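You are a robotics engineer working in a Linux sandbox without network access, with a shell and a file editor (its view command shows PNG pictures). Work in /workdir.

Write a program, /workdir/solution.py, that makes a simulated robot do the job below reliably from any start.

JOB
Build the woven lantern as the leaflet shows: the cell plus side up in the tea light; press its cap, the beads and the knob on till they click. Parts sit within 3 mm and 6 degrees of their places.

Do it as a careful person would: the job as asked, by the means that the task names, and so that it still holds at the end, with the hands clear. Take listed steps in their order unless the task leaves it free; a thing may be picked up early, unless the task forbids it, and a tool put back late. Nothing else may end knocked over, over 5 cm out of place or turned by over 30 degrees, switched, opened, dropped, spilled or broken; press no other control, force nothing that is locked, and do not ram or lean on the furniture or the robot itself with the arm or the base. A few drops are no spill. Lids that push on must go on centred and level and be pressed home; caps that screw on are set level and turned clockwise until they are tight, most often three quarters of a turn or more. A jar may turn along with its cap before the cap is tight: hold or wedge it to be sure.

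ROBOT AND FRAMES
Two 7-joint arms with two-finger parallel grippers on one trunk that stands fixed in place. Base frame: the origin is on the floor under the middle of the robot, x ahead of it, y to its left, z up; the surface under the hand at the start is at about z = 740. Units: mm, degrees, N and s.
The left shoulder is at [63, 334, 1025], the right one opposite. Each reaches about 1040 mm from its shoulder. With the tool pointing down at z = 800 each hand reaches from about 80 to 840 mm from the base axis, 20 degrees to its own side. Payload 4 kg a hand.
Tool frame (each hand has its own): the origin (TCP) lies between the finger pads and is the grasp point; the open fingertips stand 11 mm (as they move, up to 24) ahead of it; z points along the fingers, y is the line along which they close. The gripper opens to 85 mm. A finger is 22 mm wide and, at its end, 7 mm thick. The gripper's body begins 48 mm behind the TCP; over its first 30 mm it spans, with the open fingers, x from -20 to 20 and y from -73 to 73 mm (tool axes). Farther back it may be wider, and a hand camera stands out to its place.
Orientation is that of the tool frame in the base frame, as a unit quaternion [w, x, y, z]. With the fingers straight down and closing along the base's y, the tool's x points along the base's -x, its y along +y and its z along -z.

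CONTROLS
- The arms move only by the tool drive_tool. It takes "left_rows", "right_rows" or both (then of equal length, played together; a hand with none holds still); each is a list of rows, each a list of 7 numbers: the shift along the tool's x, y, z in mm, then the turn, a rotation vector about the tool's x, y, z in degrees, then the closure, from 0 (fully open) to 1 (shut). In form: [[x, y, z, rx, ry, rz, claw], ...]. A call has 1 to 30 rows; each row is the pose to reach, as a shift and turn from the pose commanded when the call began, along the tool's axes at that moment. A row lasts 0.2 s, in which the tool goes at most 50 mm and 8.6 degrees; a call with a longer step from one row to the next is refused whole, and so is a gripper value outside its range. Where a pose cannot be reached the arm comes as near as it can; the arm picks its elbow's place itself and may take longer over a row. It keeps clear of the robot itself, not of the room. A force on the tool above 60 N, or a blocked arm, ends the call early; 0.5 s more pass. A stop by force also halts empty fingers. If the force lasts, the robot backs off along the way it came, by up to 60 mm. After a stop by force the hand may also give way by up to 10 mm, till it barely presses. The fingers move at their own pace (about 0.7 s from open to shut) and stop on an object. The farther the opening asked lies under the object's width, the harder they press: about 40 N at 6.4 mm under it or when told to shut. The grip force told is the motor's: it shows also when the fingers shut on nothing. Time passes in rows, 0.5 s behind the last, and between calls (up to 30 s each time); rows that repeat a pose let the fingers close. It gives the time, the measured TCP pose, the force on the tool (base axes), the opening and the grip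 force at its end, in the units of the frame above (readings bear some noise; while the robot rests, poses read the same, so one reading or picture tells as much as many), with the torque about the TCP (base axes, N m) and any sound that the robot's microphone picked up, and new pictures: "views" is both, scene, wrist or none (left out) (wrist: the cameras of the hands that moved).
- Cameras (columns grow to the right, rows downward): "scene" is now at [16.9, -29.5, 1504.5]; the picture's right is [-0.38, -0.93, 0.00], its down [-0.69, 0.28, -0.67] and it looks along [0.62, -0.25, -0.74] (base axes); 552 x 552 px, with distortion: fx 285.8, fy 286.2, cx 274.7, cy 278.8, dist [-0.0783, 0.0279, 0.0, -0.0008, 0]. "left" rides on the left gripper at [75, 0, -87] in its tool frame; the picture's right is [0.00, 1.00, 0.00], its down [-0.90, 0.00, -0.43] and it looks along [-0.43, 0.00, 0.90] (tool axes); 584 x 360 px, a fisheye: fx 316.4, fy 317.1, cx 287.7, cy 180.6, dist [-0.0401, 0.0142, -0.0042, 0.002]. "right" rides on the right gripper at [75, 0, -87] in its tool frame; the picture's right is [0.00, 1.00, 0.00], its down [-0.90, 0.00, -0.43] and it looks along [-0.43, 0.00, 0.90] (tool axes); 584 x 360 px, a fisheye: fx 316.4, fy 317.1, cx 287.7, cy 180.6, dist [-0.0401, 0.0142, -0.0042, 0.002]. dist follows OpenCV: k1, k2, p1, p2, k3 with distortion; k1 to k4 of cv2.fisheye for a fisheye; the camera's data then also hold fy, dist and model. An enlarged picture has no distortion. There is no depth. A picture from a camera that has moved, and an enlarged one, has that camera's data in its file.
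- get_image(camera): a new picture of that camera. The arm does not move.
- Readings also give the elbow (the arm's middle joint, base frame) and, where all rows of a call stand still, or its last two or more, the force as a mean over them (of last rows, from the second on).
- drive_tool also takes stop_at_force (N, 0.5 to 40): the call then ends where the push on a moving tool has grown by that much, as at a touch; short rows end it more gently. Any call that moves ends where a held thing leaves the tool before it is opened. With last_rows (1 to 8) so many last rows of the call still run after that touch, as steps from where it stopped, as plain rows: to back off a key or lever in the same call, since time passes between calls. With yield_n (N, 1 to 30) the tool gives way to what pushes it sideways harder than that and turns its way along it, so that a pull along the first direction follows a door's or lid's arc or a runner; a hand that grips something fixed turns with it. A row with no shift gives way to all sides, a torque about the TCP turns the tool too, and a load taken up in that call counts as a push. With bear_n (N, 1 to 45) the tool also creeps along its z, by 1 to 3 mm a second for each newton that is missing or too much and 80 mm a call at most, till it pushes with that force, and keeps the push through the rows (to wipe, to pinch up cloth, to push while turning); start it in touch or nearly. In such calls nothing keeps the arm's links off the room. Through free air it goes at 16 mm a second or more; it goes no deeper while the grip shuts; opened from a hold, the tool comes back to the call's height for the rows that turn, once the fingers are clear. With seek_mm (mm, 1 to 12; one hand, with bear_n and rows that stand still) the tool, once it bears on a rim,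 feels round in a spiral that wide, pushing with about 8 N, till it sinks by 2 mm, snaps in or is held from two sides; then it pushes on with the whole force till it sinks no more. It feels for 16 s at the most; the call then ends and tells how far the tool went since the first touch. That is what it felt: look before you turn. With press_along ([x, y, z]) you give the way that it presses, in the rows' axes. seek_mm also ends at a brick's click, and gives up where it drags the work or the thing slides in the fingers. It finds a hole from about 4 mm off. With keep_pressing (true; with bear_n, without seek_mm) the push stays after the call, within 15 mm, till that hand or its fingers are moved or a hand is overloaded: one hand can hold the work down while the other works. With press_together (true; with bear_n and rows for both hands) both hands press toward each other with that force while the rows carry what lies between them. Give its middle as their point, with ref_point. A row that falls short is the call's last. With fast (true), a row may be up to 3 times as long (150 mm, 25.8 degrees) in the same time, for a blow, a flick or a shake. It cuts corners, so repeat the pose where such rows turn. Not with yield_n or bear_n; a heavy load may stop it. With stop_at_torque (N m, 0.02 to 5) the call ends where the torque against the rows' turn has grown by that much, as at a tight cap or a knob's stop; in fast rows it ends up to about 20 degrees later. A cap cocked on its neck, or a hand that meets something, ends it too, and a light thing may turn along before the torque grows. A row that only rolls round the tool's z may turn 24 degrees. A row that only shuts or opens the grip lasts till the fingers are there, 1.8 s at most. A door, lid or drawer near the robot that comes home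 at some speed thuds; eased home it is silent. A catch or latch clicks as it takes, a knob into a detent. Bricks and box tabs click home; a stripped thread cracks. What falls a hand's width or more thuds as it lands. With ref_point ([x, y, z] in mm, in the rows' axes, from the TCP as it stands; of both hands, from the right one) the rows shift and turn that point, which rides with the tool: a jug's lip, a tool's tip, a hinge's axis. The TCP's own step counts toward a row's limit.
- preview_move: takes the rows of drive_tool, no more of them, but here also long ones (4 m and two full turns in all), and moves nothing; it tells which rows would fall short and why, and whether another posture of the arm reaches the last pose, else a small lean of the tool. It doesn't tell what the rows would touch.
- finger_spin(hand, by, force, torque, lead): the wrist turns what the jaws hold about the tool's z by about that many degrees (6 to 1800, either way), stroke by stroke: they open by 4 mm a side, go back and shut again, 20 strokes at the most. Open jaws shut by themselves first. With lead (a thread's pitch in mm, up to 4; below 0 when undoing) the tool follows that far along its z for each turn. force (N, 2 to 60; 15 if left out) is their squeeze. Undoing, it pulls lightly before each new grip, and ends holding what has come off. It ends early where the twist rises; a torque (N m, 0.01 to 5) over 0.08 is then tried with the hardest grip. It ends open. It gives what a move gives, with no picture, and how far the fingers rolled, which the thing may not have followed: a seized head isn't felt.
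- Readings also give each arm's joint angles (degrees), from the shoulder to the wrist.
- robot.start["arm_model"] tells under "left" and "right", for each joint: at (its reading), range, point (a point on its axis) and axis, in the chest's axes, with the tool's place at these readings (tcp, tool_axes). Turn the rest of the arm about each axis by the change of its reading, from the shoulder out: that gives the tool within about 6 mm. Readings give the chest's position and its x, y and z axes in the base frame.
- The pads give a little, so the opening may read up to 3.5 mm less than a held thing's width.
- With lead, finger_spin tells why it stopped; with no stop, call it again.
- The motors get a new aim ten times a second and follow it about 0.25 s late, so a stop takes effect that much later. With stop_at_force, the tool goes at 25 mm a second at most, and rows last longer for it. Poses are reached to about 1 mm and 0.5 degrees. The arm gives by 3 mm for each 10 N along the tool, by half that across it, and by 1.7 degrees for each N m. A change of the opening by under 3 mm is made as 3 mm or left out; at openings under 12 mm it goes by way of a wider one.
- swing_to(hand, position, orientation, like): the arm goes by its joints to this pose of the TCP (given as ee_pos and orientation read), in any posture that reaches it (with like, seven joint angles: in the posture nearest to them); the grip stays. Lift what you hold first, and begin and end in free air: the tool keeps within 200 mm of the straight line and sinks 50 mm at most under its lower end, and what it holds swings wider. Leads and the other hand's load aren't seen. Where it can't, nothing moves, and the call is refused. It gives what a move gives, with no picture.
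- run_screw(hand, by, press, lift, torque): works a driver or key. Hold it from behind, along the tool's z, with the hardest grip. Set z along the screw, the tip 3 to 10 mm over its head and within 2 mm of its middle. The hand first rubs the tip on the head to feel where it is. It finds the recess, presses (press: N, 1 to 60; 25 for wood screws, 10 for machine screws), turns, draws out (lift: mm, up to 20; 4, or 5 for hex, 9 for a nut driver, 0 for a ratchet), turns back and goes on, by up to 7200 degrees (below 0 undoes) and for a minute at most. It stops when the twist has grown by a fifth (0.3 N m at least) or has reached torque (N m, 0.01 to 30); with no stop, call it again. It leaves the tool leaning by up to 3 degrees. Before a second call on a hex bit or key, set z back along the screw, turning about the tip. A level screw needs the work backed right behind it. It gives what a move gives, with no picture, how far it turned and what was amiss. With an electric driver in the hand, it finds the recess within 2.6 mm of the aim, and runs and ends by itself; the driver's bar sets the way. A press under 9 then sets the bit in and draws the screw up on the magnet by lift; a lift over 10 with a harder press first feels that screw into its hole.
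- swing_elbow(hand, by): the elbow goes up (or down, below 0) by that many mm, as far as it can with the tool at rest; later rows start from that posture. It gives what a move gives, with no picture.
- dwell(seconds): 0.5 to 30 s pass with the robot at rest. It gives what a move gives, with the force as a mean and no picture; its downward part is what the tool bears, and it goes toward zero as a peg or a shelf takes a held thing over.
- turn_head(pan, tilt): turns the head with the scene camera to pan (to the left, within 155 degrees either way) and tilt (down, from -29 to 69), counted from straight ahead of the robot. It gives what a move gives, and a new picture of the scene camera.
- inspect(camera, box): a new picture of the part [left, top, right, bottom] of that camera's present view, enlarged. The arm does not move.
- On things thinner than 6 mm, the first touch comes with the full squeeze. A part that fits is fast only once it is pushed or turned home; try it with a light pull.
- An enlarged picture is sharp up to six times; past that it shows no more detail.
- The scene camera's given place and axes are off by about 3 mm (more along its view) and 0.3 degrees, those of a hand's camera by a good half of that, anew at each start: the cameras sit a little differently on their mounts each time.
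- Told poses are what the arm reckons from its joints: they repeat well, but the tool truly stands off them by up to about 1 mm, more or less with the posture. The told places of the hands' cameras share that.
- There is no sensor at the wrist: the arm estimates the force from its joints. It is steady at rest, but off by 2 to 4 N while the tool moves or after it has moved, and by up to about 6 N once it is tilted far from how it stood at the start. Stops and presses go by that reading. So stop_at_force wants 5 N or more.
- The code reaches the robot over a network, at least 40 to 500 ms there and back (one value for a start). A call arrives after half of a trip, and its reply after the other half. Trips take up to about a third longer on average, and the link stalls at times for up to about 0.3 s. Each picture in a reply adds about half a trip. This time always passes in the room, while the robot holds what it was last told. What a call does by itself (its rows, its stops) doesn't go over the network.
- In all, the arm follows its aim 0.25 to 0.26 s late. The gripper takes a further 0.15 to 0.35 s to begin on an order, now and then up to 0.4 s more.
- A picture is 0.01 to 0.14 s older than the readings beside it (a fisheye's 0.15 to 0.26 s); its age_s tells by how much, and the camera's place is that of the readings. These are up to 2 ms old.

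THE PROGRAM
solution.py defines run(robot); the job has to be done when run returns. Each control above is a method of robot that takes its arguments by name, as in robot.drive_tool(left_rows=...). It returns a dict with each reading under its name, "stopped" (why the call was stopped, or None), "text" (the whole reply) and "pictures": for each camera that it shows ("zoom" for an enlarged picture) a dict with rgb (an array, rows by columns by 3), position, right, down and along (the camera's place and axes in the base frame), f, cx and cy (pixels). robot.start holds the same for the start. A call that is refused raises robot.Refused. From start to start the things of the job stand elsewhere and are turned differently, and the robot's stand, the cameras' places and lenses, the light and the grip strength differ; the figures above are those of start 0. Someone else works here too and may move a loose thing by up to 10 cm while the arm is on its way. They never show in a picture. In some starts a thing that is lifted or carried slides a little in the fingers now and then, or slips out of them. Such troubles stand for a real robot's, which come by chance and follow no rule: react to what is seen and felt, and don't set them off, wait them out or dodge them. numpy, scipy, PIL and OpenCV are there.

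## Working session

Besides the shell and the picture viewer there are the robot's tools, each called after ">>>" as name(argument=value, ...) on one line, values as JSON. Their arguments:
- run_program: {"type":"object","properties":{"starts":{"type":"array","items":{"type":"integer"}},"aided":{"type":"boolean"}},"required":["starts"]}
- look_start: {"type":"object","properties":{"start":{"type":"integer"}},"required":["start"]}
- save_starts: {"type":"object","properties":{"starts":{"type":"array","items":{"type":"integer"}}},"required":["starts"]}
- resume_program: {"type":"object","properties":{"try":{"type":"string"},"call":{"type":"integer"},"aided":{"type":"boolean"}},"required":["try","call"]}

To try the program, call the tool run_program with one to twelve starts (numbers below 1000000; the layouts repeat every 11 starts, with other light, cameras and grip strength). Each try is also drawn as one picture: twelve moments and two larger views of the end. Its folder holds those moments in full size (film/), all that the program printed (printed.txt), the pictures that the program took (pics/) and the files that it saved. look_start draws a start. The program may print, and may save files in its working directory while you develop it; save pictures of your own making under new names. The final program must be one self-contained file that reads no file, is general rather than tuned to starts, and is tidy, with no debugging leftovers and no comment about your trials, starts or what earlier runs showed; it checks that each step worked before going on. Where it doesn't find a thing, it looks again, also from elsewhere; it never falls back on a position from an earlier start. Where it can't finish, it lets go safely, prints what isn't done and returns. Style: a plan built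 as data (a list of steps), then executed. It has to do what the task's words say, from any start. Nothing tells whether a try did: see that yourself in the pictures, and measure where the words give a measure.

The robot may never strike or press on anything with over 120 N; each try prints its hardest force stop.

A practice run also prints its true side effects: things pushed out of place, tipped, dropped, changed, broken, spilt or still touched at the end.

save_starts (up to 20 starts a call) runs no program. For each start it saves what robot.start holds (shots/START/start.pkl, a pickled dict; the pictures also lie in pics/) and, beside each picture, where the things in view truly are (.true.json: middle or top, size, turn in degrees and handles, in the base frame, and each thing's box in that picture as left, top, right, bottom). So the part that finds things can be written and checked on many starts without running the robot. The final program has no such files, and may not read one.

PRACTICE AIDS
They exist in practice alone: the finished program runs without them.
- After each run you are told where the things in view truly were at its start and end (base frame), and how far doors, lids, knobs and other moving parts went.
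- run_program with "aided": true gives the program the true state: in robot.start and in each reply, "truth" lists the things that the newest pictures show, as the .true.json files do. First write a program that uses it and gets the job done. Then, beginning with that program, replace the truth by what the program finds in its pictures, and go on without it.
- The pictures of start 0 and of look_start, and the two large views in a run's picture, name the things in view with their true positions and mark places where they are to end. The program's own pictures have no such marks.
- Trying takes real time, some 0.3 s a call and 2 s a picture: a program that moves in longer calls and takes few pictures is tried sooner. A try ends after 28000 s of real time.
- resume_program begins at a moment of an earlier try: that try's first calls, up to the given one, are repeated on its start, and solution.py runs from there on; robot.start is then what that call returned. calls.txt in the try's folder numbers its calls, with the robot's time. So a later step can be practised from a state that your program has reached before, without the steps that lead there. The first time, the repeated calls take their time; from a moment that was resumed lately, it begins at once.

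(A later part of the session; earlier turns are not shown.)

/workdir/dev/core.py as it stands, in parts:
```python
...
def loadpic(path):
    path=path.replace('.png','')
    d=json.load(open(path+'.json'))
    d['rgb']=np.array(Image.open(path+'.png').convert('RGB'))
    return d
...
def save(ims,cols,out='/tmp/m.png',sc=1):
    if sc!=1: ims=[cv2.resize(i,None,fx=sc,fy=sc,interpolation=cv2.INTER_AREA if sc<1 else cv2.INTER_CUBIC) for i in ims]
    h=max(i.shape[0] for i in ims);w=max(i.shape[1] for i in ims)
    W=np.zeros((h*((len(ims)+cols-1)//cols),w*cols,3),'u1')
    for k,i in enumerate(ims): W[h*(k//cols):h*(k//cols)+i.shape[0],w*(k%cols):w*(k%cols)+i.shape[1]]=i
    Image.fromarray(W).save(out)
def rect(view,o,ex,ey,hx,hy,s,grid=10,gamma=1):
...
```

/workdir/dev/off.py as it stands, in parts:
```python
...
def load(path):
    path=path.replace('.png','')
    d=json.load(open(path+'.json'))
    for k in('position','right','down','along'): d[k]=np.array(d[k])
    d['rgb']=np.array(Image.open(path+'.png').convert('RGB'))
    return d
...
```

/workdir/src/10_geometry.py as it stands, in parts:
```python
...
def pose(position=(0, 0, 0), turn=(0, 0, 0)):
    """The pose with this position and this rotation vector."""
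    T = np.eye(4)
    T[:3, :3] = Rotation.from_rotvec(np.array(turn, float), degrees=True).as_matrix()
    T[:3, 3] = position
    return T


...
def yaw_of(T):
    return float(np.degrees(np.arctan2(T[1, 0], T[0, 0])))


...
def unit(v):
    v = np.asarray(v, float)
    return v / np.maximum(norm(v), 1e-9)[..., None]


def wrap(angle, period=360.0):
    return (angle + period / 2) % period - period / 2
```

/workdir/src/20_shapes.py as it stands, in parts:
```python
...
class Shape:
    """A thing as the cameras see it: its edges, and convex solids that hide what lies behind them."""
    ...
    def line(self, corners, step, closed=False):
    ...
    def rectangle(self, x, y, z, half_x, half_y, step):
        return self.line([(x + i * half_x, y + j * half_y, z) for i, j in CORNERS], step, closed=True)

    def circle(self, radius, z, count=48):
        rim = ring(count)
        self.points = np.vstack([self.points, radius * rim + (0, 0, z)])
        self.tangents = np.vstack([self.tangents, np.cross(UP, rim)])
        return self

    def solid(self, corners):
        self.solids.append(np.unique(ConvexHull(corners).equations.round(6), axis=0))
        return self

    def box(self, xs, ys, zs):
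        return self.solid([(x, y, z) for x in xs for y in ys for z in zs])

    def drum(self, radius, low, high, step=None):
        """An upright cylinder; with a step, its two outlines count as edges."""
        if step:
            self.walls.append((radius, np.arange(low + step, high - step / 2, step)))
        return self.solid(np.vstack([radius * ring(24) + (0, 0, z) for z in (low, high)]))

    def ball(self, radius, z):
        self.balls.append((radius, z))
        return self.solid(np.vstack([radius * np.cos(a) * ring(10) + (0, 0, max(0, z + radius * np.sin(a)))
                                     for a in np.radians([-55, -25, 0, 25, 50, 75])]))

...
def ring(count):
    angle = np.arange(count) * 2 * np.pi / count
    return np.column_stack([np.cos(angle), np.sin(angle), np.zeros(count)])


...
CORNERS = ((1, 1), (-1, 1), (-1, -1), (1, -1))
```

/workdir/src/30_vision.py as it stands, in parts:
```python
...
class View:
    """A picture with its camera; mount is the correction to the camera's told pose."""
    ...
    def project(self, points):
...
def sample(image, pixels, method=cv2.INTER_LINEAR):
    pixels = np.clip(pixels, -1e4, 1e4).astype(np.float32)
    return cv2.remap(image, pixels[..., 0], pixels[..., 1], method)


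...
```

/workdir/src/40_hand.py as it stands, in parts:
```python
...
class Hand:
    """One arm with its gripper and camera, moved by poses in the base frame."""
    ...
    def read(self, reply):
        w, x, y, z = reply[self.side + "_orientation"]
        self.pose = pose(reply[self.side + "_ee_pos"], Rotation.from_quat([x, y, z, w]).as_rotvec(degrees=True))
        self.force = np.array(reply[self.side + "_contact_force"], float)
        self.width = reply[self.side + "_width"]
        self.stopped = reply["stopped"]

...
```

View /tmp/m.png

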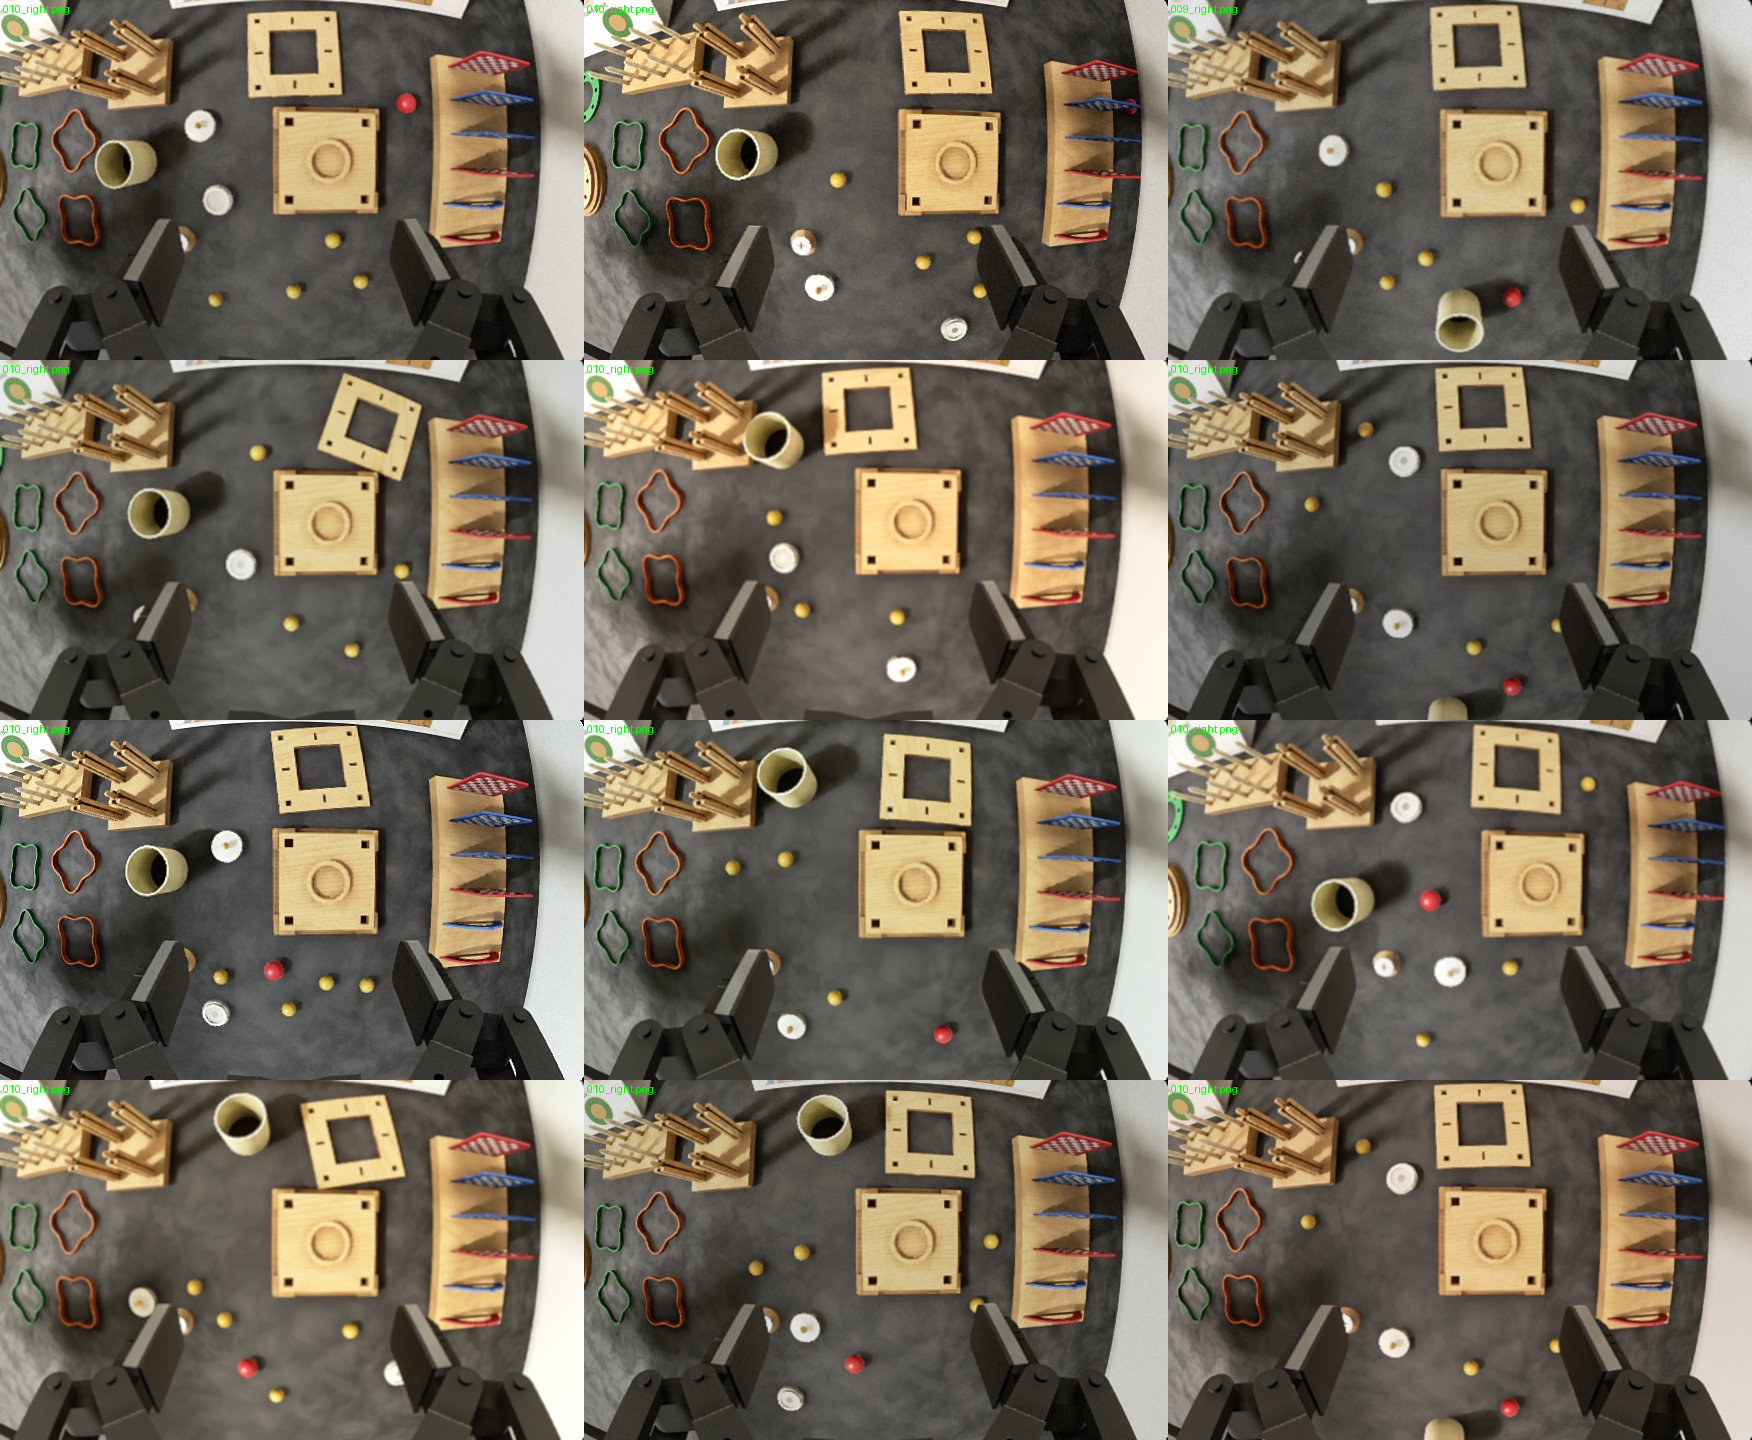

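```bash
cd /workdir
cat > src/25_parts.py <<'E'
# ---------------------------------------------------------------- the parts of the kit (mm)

TABLE = 740.0
BASE_TOP = 24.0
POST_SPAN = 46.0
POST_HEIGHT = 102.0
FRAME_THICK = 8.0
ARCH_RADIUS = 51.0


def base_shape():
    """Origin: the middle of its top."""
    shape = Shape().rectangle(0, 0, 0, 58, 58, 6).circle(25.4, 7, 36).box((-58, 58), (-58, 58), (-16, 0))
    for i, j in CORNERS:
        shape.rectangle(i * POST_SPAN, j * POST_SPAN, 0, 5.1, 5.1, 1.7)
    rim = ring(12)
    for a, b in zip(rim, np.roll(rim, 1, axis=0)):
        shape.solid([r * c + (0, 0, z) for r in (21, 25.4) for c in (a, b) for z in (0, 7)])
    return shape


def body_shape():
    return Shape().drum(19, 0, 8, 2).drum(16.5, 8, 14, 2).circle(19, 0).circle(19, 8).circle(16.5, 14)


def cell_shape():
    return Shape().drum(12.25, 0, 5).circle(12.25, 0, 30).circle(12.25, 5, 72)


def cap_shape():
    flame = np.vstack([r * ring(8) + (0, 0, z) for r, z in ((2, 11), (4.5, 18), (3.8, 24), (0.8, 31))])
    return Shape().drum(19.4, 0, 11, 2).circle(19.4, 0, 60).circle(19.4, 11, 60).solid(flame)


def shade_shape():
    return Shape().drum(28.3, 0, 70, 4).circle(28.3, 0, 60).circle(28.3, 70, 60)


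def post_shape():
    """Origin: where the tenon meets the shaft."""
    shape = Shape().drum(3, POST_HEIGHT, POST_HEIGHT + 15, 1.5).box((-3, 3), (-3, 3), (0, POST_HEIGHT))
    shape.box((-4, 4), (-4, 4), (-12, 0))
    for i, j in CORNERS:
        shape.box((1.8 * i, 7 * i), (1.8 * j, 7 * j), (0, POST_HEIGHT))
        shape.line([(6.85 * i, 6.85 * j, 1), (6.85 * i, 6.85 * j, POST_HEIGHT - 1)], 4)
        for x, y in ((1.9 * i, 6.9 * j), (6.9 * i, 1.9 * j)):
            shape.line([(x, y, 1), (x, y, POST_HEIGHT - 5)], 7)
        for z in (0, POST_HEIGHT):
            shape.line([(3 * i, 6.9 * j, z), (6.9 * i, 6.9 * j, z), (6.9 * i, 3 * j, z)], 1.3)
    return shape


def panel_shape():
    """Origin: the middle of its lower edge, which runs along x."""
    shape = Shape().box((-42.5, 42.5), (-1.2, 1.2), (0, 100))
    for y in (-1.2, 1.2):
        for x in (-42.5, 42.5):
            shape.line([(x, y, 3), (x, y, 97)], 3)
        for z in (0, 100):
            shape.line([(-40, y, z), (40, y, z)], 3)
    return shape


def frame_shape():
    shape = Shape()
    for z in (0, FRAME_THICK):
        shape.rectangle(0, 0, z, 58, 58, 6).rectangle(0, 0, z, 31, 31, 6)
    for i, j in CORNERS:
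        shape.rectangle(i * POST_SPAN, j * POST_SPAN, FRAME_THICK, 3.5, 3.5, 2.4)
    for s in (-1, 1):
        shape.box((-58, 58), (31 * s, 58 * s), (0, FRAME_THICK)).box((31 * s, 58 * s), (-58, 58), (0, FRAME_THICK))
        shape.rectangle(44 * s, 0, FRAME_THICK, 5.3, 1.9, 2.6).rectangle(0, 44 * s, FRAME_THICK, 1.9, 5.3, 2.6)
    return shape


def arch_shape():
    """Origin: the middle between its feet, which lie along x."""
    shape = Shape()
    bow = np.array([(np.cos(a), 0, np.sin(a)) for a in np.radians(np.arange(0, 181, 5))])
    for y in (-1.5, 1.5):
        for radius in (ARCH_RADIUS - 14, ARCH_RADIUS):
            shape.line(radius * bow[:18] + (0, y, 0), 4).line(radius * bow[19:] + (0, y, 0), 4)
    for k in range(0, 36, 3):
        shape.solid([r * c + (0, y, 0) for r in (ARCH_RADIUS - 13.6, ARCH_RADIUS) for y in (-1.5, 1.5)
                     for c in bow[max(k - 1, 0):k + 4]])
    return shape


SHAPES = {
    "base": base_shape(), "tea light": body_shape(), "cell": cell_shape(), "cap": cap_shape(),
    "shade": shade_shape(), "post": post_shape(), "panel": panel_shape(), "frame": frame_shape(),
    "bead": Shape().ball(9.4, 7.7), "arch": arch_shape(), "knob": Shape().ball(11.9, 9.7),
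}


E
cat > src/50_survey.py <<'E'
# ---------------------------------------------------------------- finding things on the table

def ramp(value, none, full):
    return np.clip((value - none) / (full - none), 0, 1)


def colour_maps(rgb, grey):
    """How much each pixel looks like each material, given the colour of the dark table top."""
    tones = cv2.GaussianBlur(rgb.astype(np.float32), (0, 0), 0.6)
    hue, _, value = cv2.split(cv2.cvtColor((tones / grey).astype(np.float32), cv2.COLOR_RGB2HSV))
    tint = np.ptp(tones / grey, axis=2) / (value + 0.25)
    hue = wrap(hue - 120) + 120

    def band(low, high, soft):
        return ramp(hue, low - soft, low) * ramp(hue, high + soft, high)

    return {
        "table": ramp(tint, 0.24, 0.14) * ramp(value, 2.0, 1.7),
        "white": ramp(tint, 0.24, 0.15) * ramp(value, 1.6, 2.0),
        "plain": ramp(tint, 0.26, 0.16),
        "wood": band(22, 46, 8) * ramp(tint, 0.16, 0.26),
        "gold": band(38, 56, 8) * ramp(tint, 0.3, 0.45),
        "straw": band(50, 72, 8) * ramp(tint, 0.08, 0.16),
        "red": band(-20, 6, 8) * ramp(tint, 0.25, 0.45),
        "blue": band(200, 235, 15) * ramp(tint, 0.2, 0.35),
        "dark": ramp(value, 1.9, 1.2),
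    }


def disc(outer, inner=0.0):
    return lambda x, y: (np.hypot(x, y) <= outer) & (np.hypot(x, y) >= inner)


def block(half_x, half_y, at_x=0.0, at_y=0.0):
    """A rectangle, or its mirror images about both axes."""
    return lambda x, y: (np.abs(np.abs(x) - at_x) <= half_x) & (np.abs(np.abs(y) - at_y) <= half_y)


def border(half_x, half_y, width):
    return lambda x, y: block(half_x + width, half_y + width)(x, y) & ~block(half_x, half_y)(x, y)


# What a thing shows from above: its period of turn (0 if round) and layers of (height, material, outline).
LOOKS = {
    "base": (90, [(24, "wood", block(56, 56)), (24, "dark", block(4, 4, 46, 46)), (20, "free", border(68, 68, 5)),
                  (24, "solid", border(50, 50, 7))]),
    "frame": (90, [(8, "wood", border(33, 33, 23)), (8, "free", block(28, 28)), (8, "free", border(60, 60, 4)),
                   (7, "solid", border(52, 52, 4))]),
    "post rack": (90, [(17, "solid", block(42, 42)), (17, "free", border(49, 49, 5)), (18, "wood", block(42, 42)),
                       (110, "solid", block(5, 5, 27, 27)), (110, "free", border(40, 40, 8))]),
    "panel rack": (180, [(20, "solid", block(56, 128)), (20, "free", border(64, 134, 5)), (21, "wood", block(56, 128)),
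                         (20, "solid", border(53, 123, 5))]),
    "tea light": (0, [(13, "white", disc(16, 6)), (8, "free", disc(27, 22)), (20, "plain", disc(4))]),
    "cap": (0, [(11, "white", disc(17, 9)), (8, "free", disc(27, 22)), (20, "wood", disc(3))]),
    "cell": (0, [(19, "plain", disc(10)), (4, "wood", disc(17, 14)), (4, "free", disc(26, 21)), (4, "solid", disc(17))]),
    "shade": (0, [(69, "straw", disc(28, 25)), (68, "solid", disc(28, 25)), (68, "free", disc(37, 32))]),
    "bead": (0, [(8, "gold", disc(7.5)), (8, "free", disc(16, 12)), (8, "solid", disc(7.5))]),
    "knob": (0, [(10, "red", disc(9.5)), (10, "free", disc(19, 15)), (10, "solid", disc(9.5))]),
}


class Survey:
    """Maps of the table, made from wide pictures of the right hand's camera."""

    CELL = 2.0

    def __init__(self, views, unhidden, shoulder):
        self.views, self.unhidden = views, unhidden
        self.xs = shoulder[0] + np.arange(160, 840, self.CELL)
        self.ys = shoulder[1] + np.arange(-520, 400, self.CELL)
        self.colours = []
        for view in views:
            tones = view.rgb[unhidden > 0.5].astype(np.float32)
            low, high = np.percentile(tones.sum(axis=1), [15, 50])
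            grey = np.median(tones[(tones.sum(axis=1) >= low) & (tones.sum(axis=1) <= high)], axis=0)
            self.colours.append(colour_maps(view.rgb, grey))
        self._layers = {}

    def seen(self, points, material):
        """How much these points look like a material; "free" if any view shows the table through them."""
        if material == "solid":
            return 1 - self.seen(points, "free")
        total, weight = np.zeros(points.shape[:-1], np.float32), 1e-12
        for view, colours in zip(self.views, self.colours):
            pixels = view.project(points)
            shown = sample(self.unhidden, pixels)
            if material == "free":
                total = np.maximum(total, shown * sample(colours["table"], pixels))
            else:
                steep = shown * unit(view.eye - points)[..., 2] ** 16
                total, weight = total + steep * sample(colours[material], pixels), weight + steep
        return total if material == "free" else (total / weight).astype(np.float32)

    def layer(self, height, material):
        if (height, material) not in self._layers:
            points = np.stack(np.meshgrid(self.xs, self.ys, [TABLE + height], indexing="ij"), axis=-1)[:, :, 0]
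            self._layers[height, material] = self.seen(points, material)
        return self._layers[height, material]

    def find(self, name, least=0.55):
        """The places on the table that look like this thing, as (score, pose), the best first."""
        period, layers = LOOKS[name]
        x, y = np.meshgrid(*[np.arange(-160, 161, self.CELL)] * 2, indexing="ij")
        best = best_yaw = np.zeros((len(self.xs), len(self.ys)))
        for yaw in np.arange(0, period or 1, 3.0):
            c, s = np.cos(np.radians(yaw)), np.sin(np.radians(yaw))
            shares = []
            for height, material, outline in layers:
                kernel = outline(c * x + s * y, c * y - s * x).astype(np.float32)
                shares.append(cv2.filter2D(self.layer(height, material), -1, kernel / kernel.sum(),
                                           borderType=cv2.BORDER_CONSTANT))
            score = np.exp(np.log(np.clip(shares, 1e-3, 1)).mean(axis=0))
            best, best_yaw = np.maximum(best, score), np.where(score > best, yaw, best_yaw)
        best = cv2.GaussianBlur(best, (0, 0), 0.6)
        found = []
        while best.max() > least and len(found) < 8:
            i, j = np.unravel_index(best.argmax(), best.shape)
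            found.append((float(best[i, j]), pose((self.xs[i], self.ys[j], TABLE), (0, 0, best_yaw[i, j]))))
            cv2.circle(best, (int(j), int(i)), 25 if period else 8, 0, -1)
        return found


def unhidden_pixels(hand):
    """1 where the hand's camera sees past its own open fingers."""
    lens = hand.lens
    lens.camera = hand.camera_on_tool
    mask = np.ones(lens.rgb.shape[:2], np.float32)
    for s in (-1, 1):
        for ys, zs, half in (((41, 58), (-30, 12), 12), ((0, 78), (-70, -44), 21), ((36, 78), (-50, -25), 21)):
            corners = [(x, s * y, z) for x in (-half, half) for y in np.linspace(*ys, 5) for z in zs]
            cv2.fillConvexPoly(mask, cv2.convexHull(lens.project(corners).astype(np.int32)), 0)
    return cv2.erode(mask, np.ones((17, 17)), borderValue=0)


E
cat > /tmp/a.py <<'E'
exec(open('/workdir/dev/core.py').read())
import pickle
class Rb: start=pickle.load(open('/workdir/shots/0/start.pkl','rb'))
ims=[]
for d in sorted(glob.glob('/workdir/runs/006_*'))[:int(sys.argv[1])]:
    vs=[View(loadpic(f)) for f in sorted(glob.glob(d+'/pics/*right.png'))]
    h=Hand(Rb,'right');h.lens=vs[0]
    t=time.time()
    S=Survey(vs[1:],unhidden_pixels(h),h.shoulder)
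    print(d)
    for n in LOOKS:
        k=5 if n=='bead' else 2
        print('  ',n,' | '.join('%.2f %d %d %d'%(s,T[0,3],T[1,3],yaw_of(T)) for s,T in S.find(n,.2)[:k]))
    print(time.time()-t)
    if len(ims)<8:
      for a in ((8,'free'),(68,'free'),(110,'free'),(18,'wood')): ims.append(np.dstack([(S.layer(*a)[::-1,::-1]*255).astype('u1')]*3))
ims.append((vs[3].rgb*(.5+.5*S.unhidden[...,None])).astype('u1')[:340,:460])
save(ims,4,sc=.9)
E
python3 /tmp/a.py 2
```

```text
/workdir/runs/006_start11
   base 0.86 629 -417 0 | 0.71 571 -625 33
   frame 0.88 767 -377 0 | 0.62 753 -91 75
   post rack 0.98 749 -169 0 | 0.76 787 -41 59
   panel rack 0.85 645 -629 89 | 0.71 695 -403 102
   tea light 1.00 579 -279 0 | 0.98 729 -827 0
   cap 0.87 673 -259 0 | 0.61 859 -565 0
   cell 0.93 523 -227 0 | 0.61 783 -421 0
   shade 0.77 629 -167 0 | 0.48 613 -169 0
   bead 0.96 437 -269 0 | 0.93 455 -377 0 | 0.92 527 -427 0 | 0.92 467 -469 0 | 0.61 617 -141 0
   knob 0.95 705 -523 0 | 0.73 649 -691 0
5.995069980621338
/workdir/runs/006_start12
   base 0.87 625 -467 0 | 0.69 557 -675 48
   frame 0.85 773 -467 3 | 0.61 759 -145 0
   post rack 0.98 745 -219 0 | 0.78 773 -87 3
   panel rack 0.86 641 -677 89 | 0.74 695 -469 89
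   tea light 1.00 383 -489 0 | 0.92 455 -293 0
   cap 0.70 459 -299 0 | 0.61 867 -501 0
   cell 0.89 521 -279 0 | 0.63 763 26 0
   shade 0.66 639 -221 0 | 0.50 787 -469 0
   bead 0.93 603 -327 0 | 0.93 495 -437 0 | 0.91 447 -523 0 | 0.90 527 -507 0 | 0.63 619 -199 0
   knob 0.86 727 -801 0 | 0.76 725 -785 0
6.073342561721802
```

View /tmp/m.png

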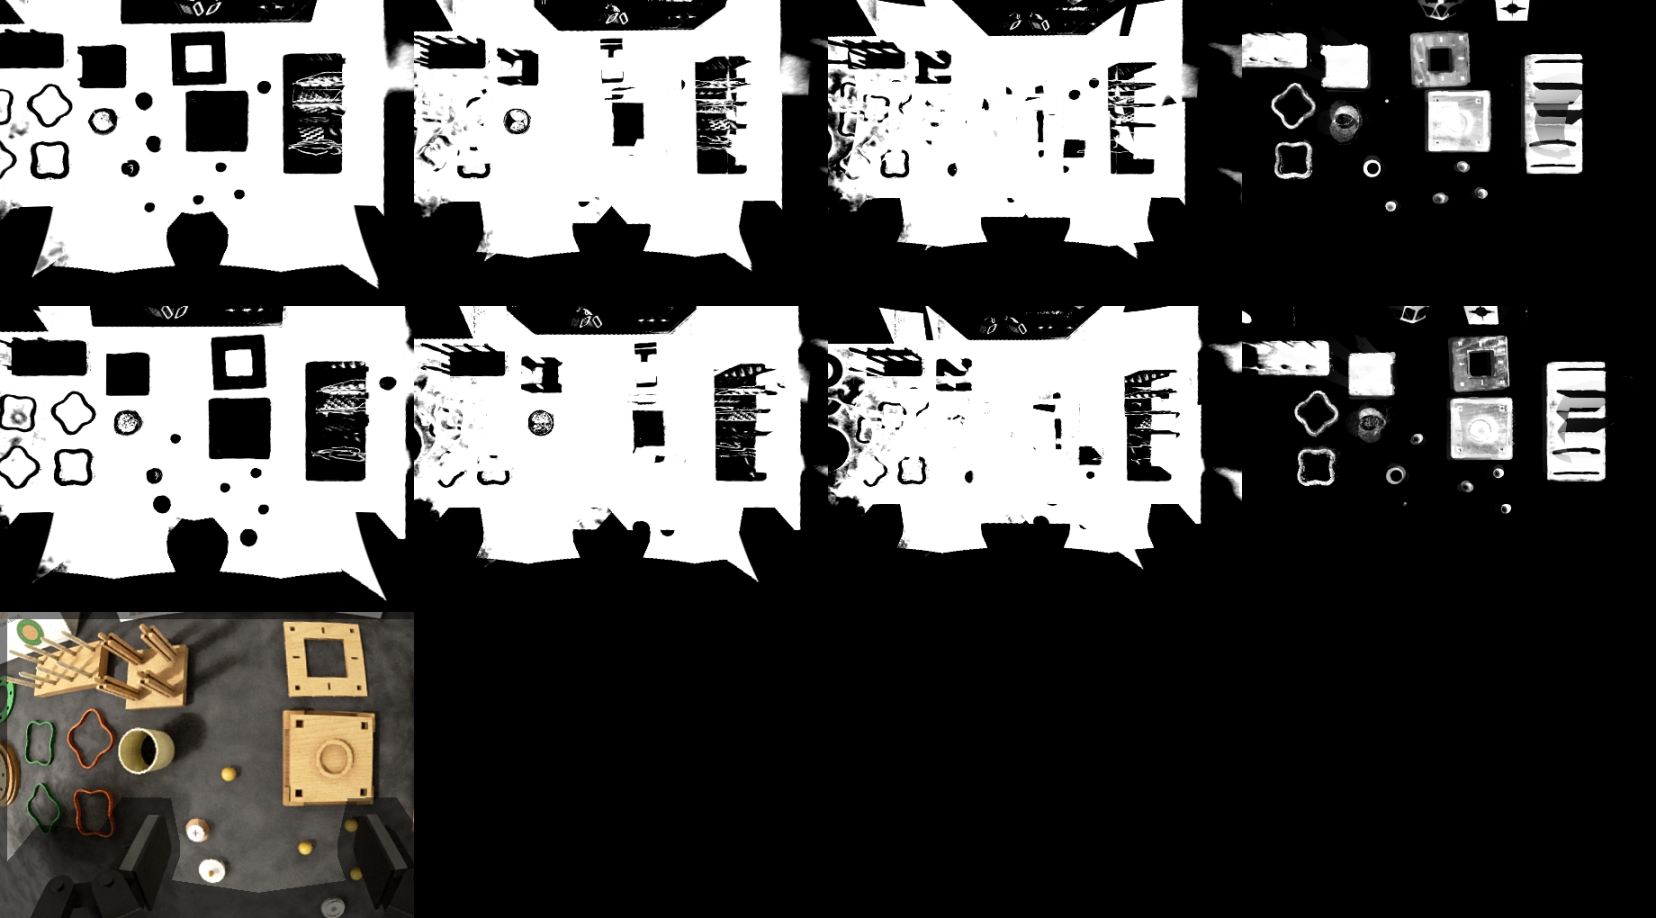

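```bash
cd /workdir; cat > /tmp/a.py <<'E'
exec(open('/workdir/dev/core.py').read())
import pickle
class Rb: start=pickle.load(open('/workdir/shots/0/start.pkl','rb'))
ims=[]
for d in sorted(glob.glob('/workdir/runs/006_*')):
    st=int(d.split('start')[-1])%11
    th={t['name']:np.array(t['centre']) for f in glob.glob(f'/workdir/shots/{st}/pics/*.true.json') for t in json.load(open(f))['things']}
    vs=[View(loadpic(f)) for f in sorted(glob.glob(d+'/pics/*right.png'))]
    h=Hand(Rb,'right');h.lens=vs[0];un=unhidden_pixels(h)
    o=''
    for n,r,dz in (('top frame',48,4),('gold bead',5,0),('paper shade',27,35),('paper shade',22,35),('flame cap',2,5),('flame cap',13,-4),('tea light body',2,3),('coin cell',8,3),('coin cell',16,-12)):
        P=th[n]+r*ring(24)+(0,0,dz)
        v=max(vs[1:],key=lambda v:unit(v.eye-th[n])[2]*sample(un,v.project(P)[None]).min())
        tones=v.rgb[un>.5].astype('f4');lo,hi=np.percentile(tones.sum(1),[15,50]);g=np.median(tones[(tones.sum(1)>=lo)&(tones.sum(1)<=hi)],0)
        c=np.median(sample(v.rgb.astype('f4'),v.project(P)[None])[0],0)/g
        hh=cv2.cvtColor(c[None,None].astype('f4'),cv2.COLOR_RGB2HSV)[0,0]
        o+=' |%3d %.2f %.1f'%(hh[0],np.ptp(c)/(hh[2]+.25),hh[2])
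    print(o,g)
    if st==0:
        ims.append(rect(vs[2],(640,-627,761),(0,-1,0),(1,0,0),80,150,2,10));ims.append(rect(vs[1],(640,-627,761),(0,-1,0),(1,0,0),80,150,2,10));ims.append(rect(vs[4],(745,-167,758),(0,-1,0),(1,0,0),70,70,4,10))
save(ims,3)
E
python3 /tmp/a.py
```

```text
 | 44 0.25 2.9 | 47 0.45 2.4 | 52 0.22 3.0 | 53 0.19 2.2 | 46 0.06 3.3 |220 0.07 3.7 |202 0.04 3.4 |244 0.00 2.5 | 35 0.31 1.8 [58. 55. 51.]
 | 49 0.21 2.9 | 50 0.53 3.0 | 75 0.06 2.8 | 48 0.44 1.7 | 58 0.18 4.0 |214 0.10 4.5 |211 0.07 2.6 |198 0.05 2.8 | 44 0.20 2.9 [58. 54. 49.]
 | 46 0.23 2.7 | 48 0.55 3.4 | 63 0.08 2.0 | 50 0.36 1.6 | 42 0.32 2.9 |216 0.03 3.4 |153 0.01 2.3 |177 0.01 2.4 | 33 0.31 2.1 [60. 58. 55.]
 | 53 0.17 2.4 | 53 0.43 2.7 | 79 0.08 2.0 | 52 0.32 1.9 | 42 0.44 3.0 | 80 0.04 3.1 |217 0.10 2.8 |189 0.03 2.4 | 34 0.33 2.2 [69. 67. 62.]
 | 50 0.22 2.7 | 44 0.56 2.7 | 53 0.08 1.2 | 54 0.18 2.0 | 97 0.05 3.7 |209 0.14 2.7 |181 0.04 2.7 |178 0.02 2.4 | 35 0.32 1.8 [72. 65. 58.]
 | 47 0.27 2.9 | 51 0.48 2.5 | 50 0.07 0.6 | 62 0.10 0.6 | 50 0.30 3.8 |219 0.05 4.1 |196 0.05 2.6 |194 0.01 2.5 | 31 0.31 2.1 [56. 55. 52.]
 | 47 0.22 2.8 | 50 0.50 2.5 | 55 0.17 1.5 | 48 0.36 1.7 | 44 0.33 2.8 |206 0.04 3.3 |163 0.01 2.7 |124 0.01 2.6 | 30 0.34 2.1 [56. 56. 54.]
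 | 53 0.20 2.7 | 45 0.61 2.8 | 60 0.13 3.0 | 56 0.23 1.3 | 42 0.16 3.4 |221 0.09 4.2 |209 0.04 2.3 |218 0.03 2.5 | 35 0.32 2.2 [61. 60. 54.]
 | 50 0.19 2.6 | 53 0.42 2.5 | 65 0.10 3.3 | 47 0.40 2.0 | 65 0.10 2.9 |206 0.10 3.3 |198 0.07 2.5 |176 0.01 2.5 | 48 0.16 2.6 [67. 64. 60.]
 | 61 0.13 2.4 | 48 0.56 2.2 | 91 0.06 3.2 | 49 0.39 1.6 | 42 0.43 2.3 | 96 0.04 2.8 |203 0.07 2.4 |207 0.06 2.5 | 34 0.35 2.2 [70. 65. 57.]
 | 55 0.16 2.6 | 42 0.57 2.8 | 56 0.10 1.5 | 55 0.18 2.4 | 47 0.08 3.5 |224 0.09 4.0 |220 0.07 3.3 |230 0.02 2.5 | 32 0.33 1.8 [61. 59. 53.]
 | 47 0.22 2.7 | 48 0.54 2.4 | 50 0.10 0.6 | 55 0.13 0.5 | 66 0.14 3.6 |212 0.09 4.0 |213 0.10 3.0 |190 0.02 2.5 | 37 0.29 1.9 [66. 60. 54.]
```

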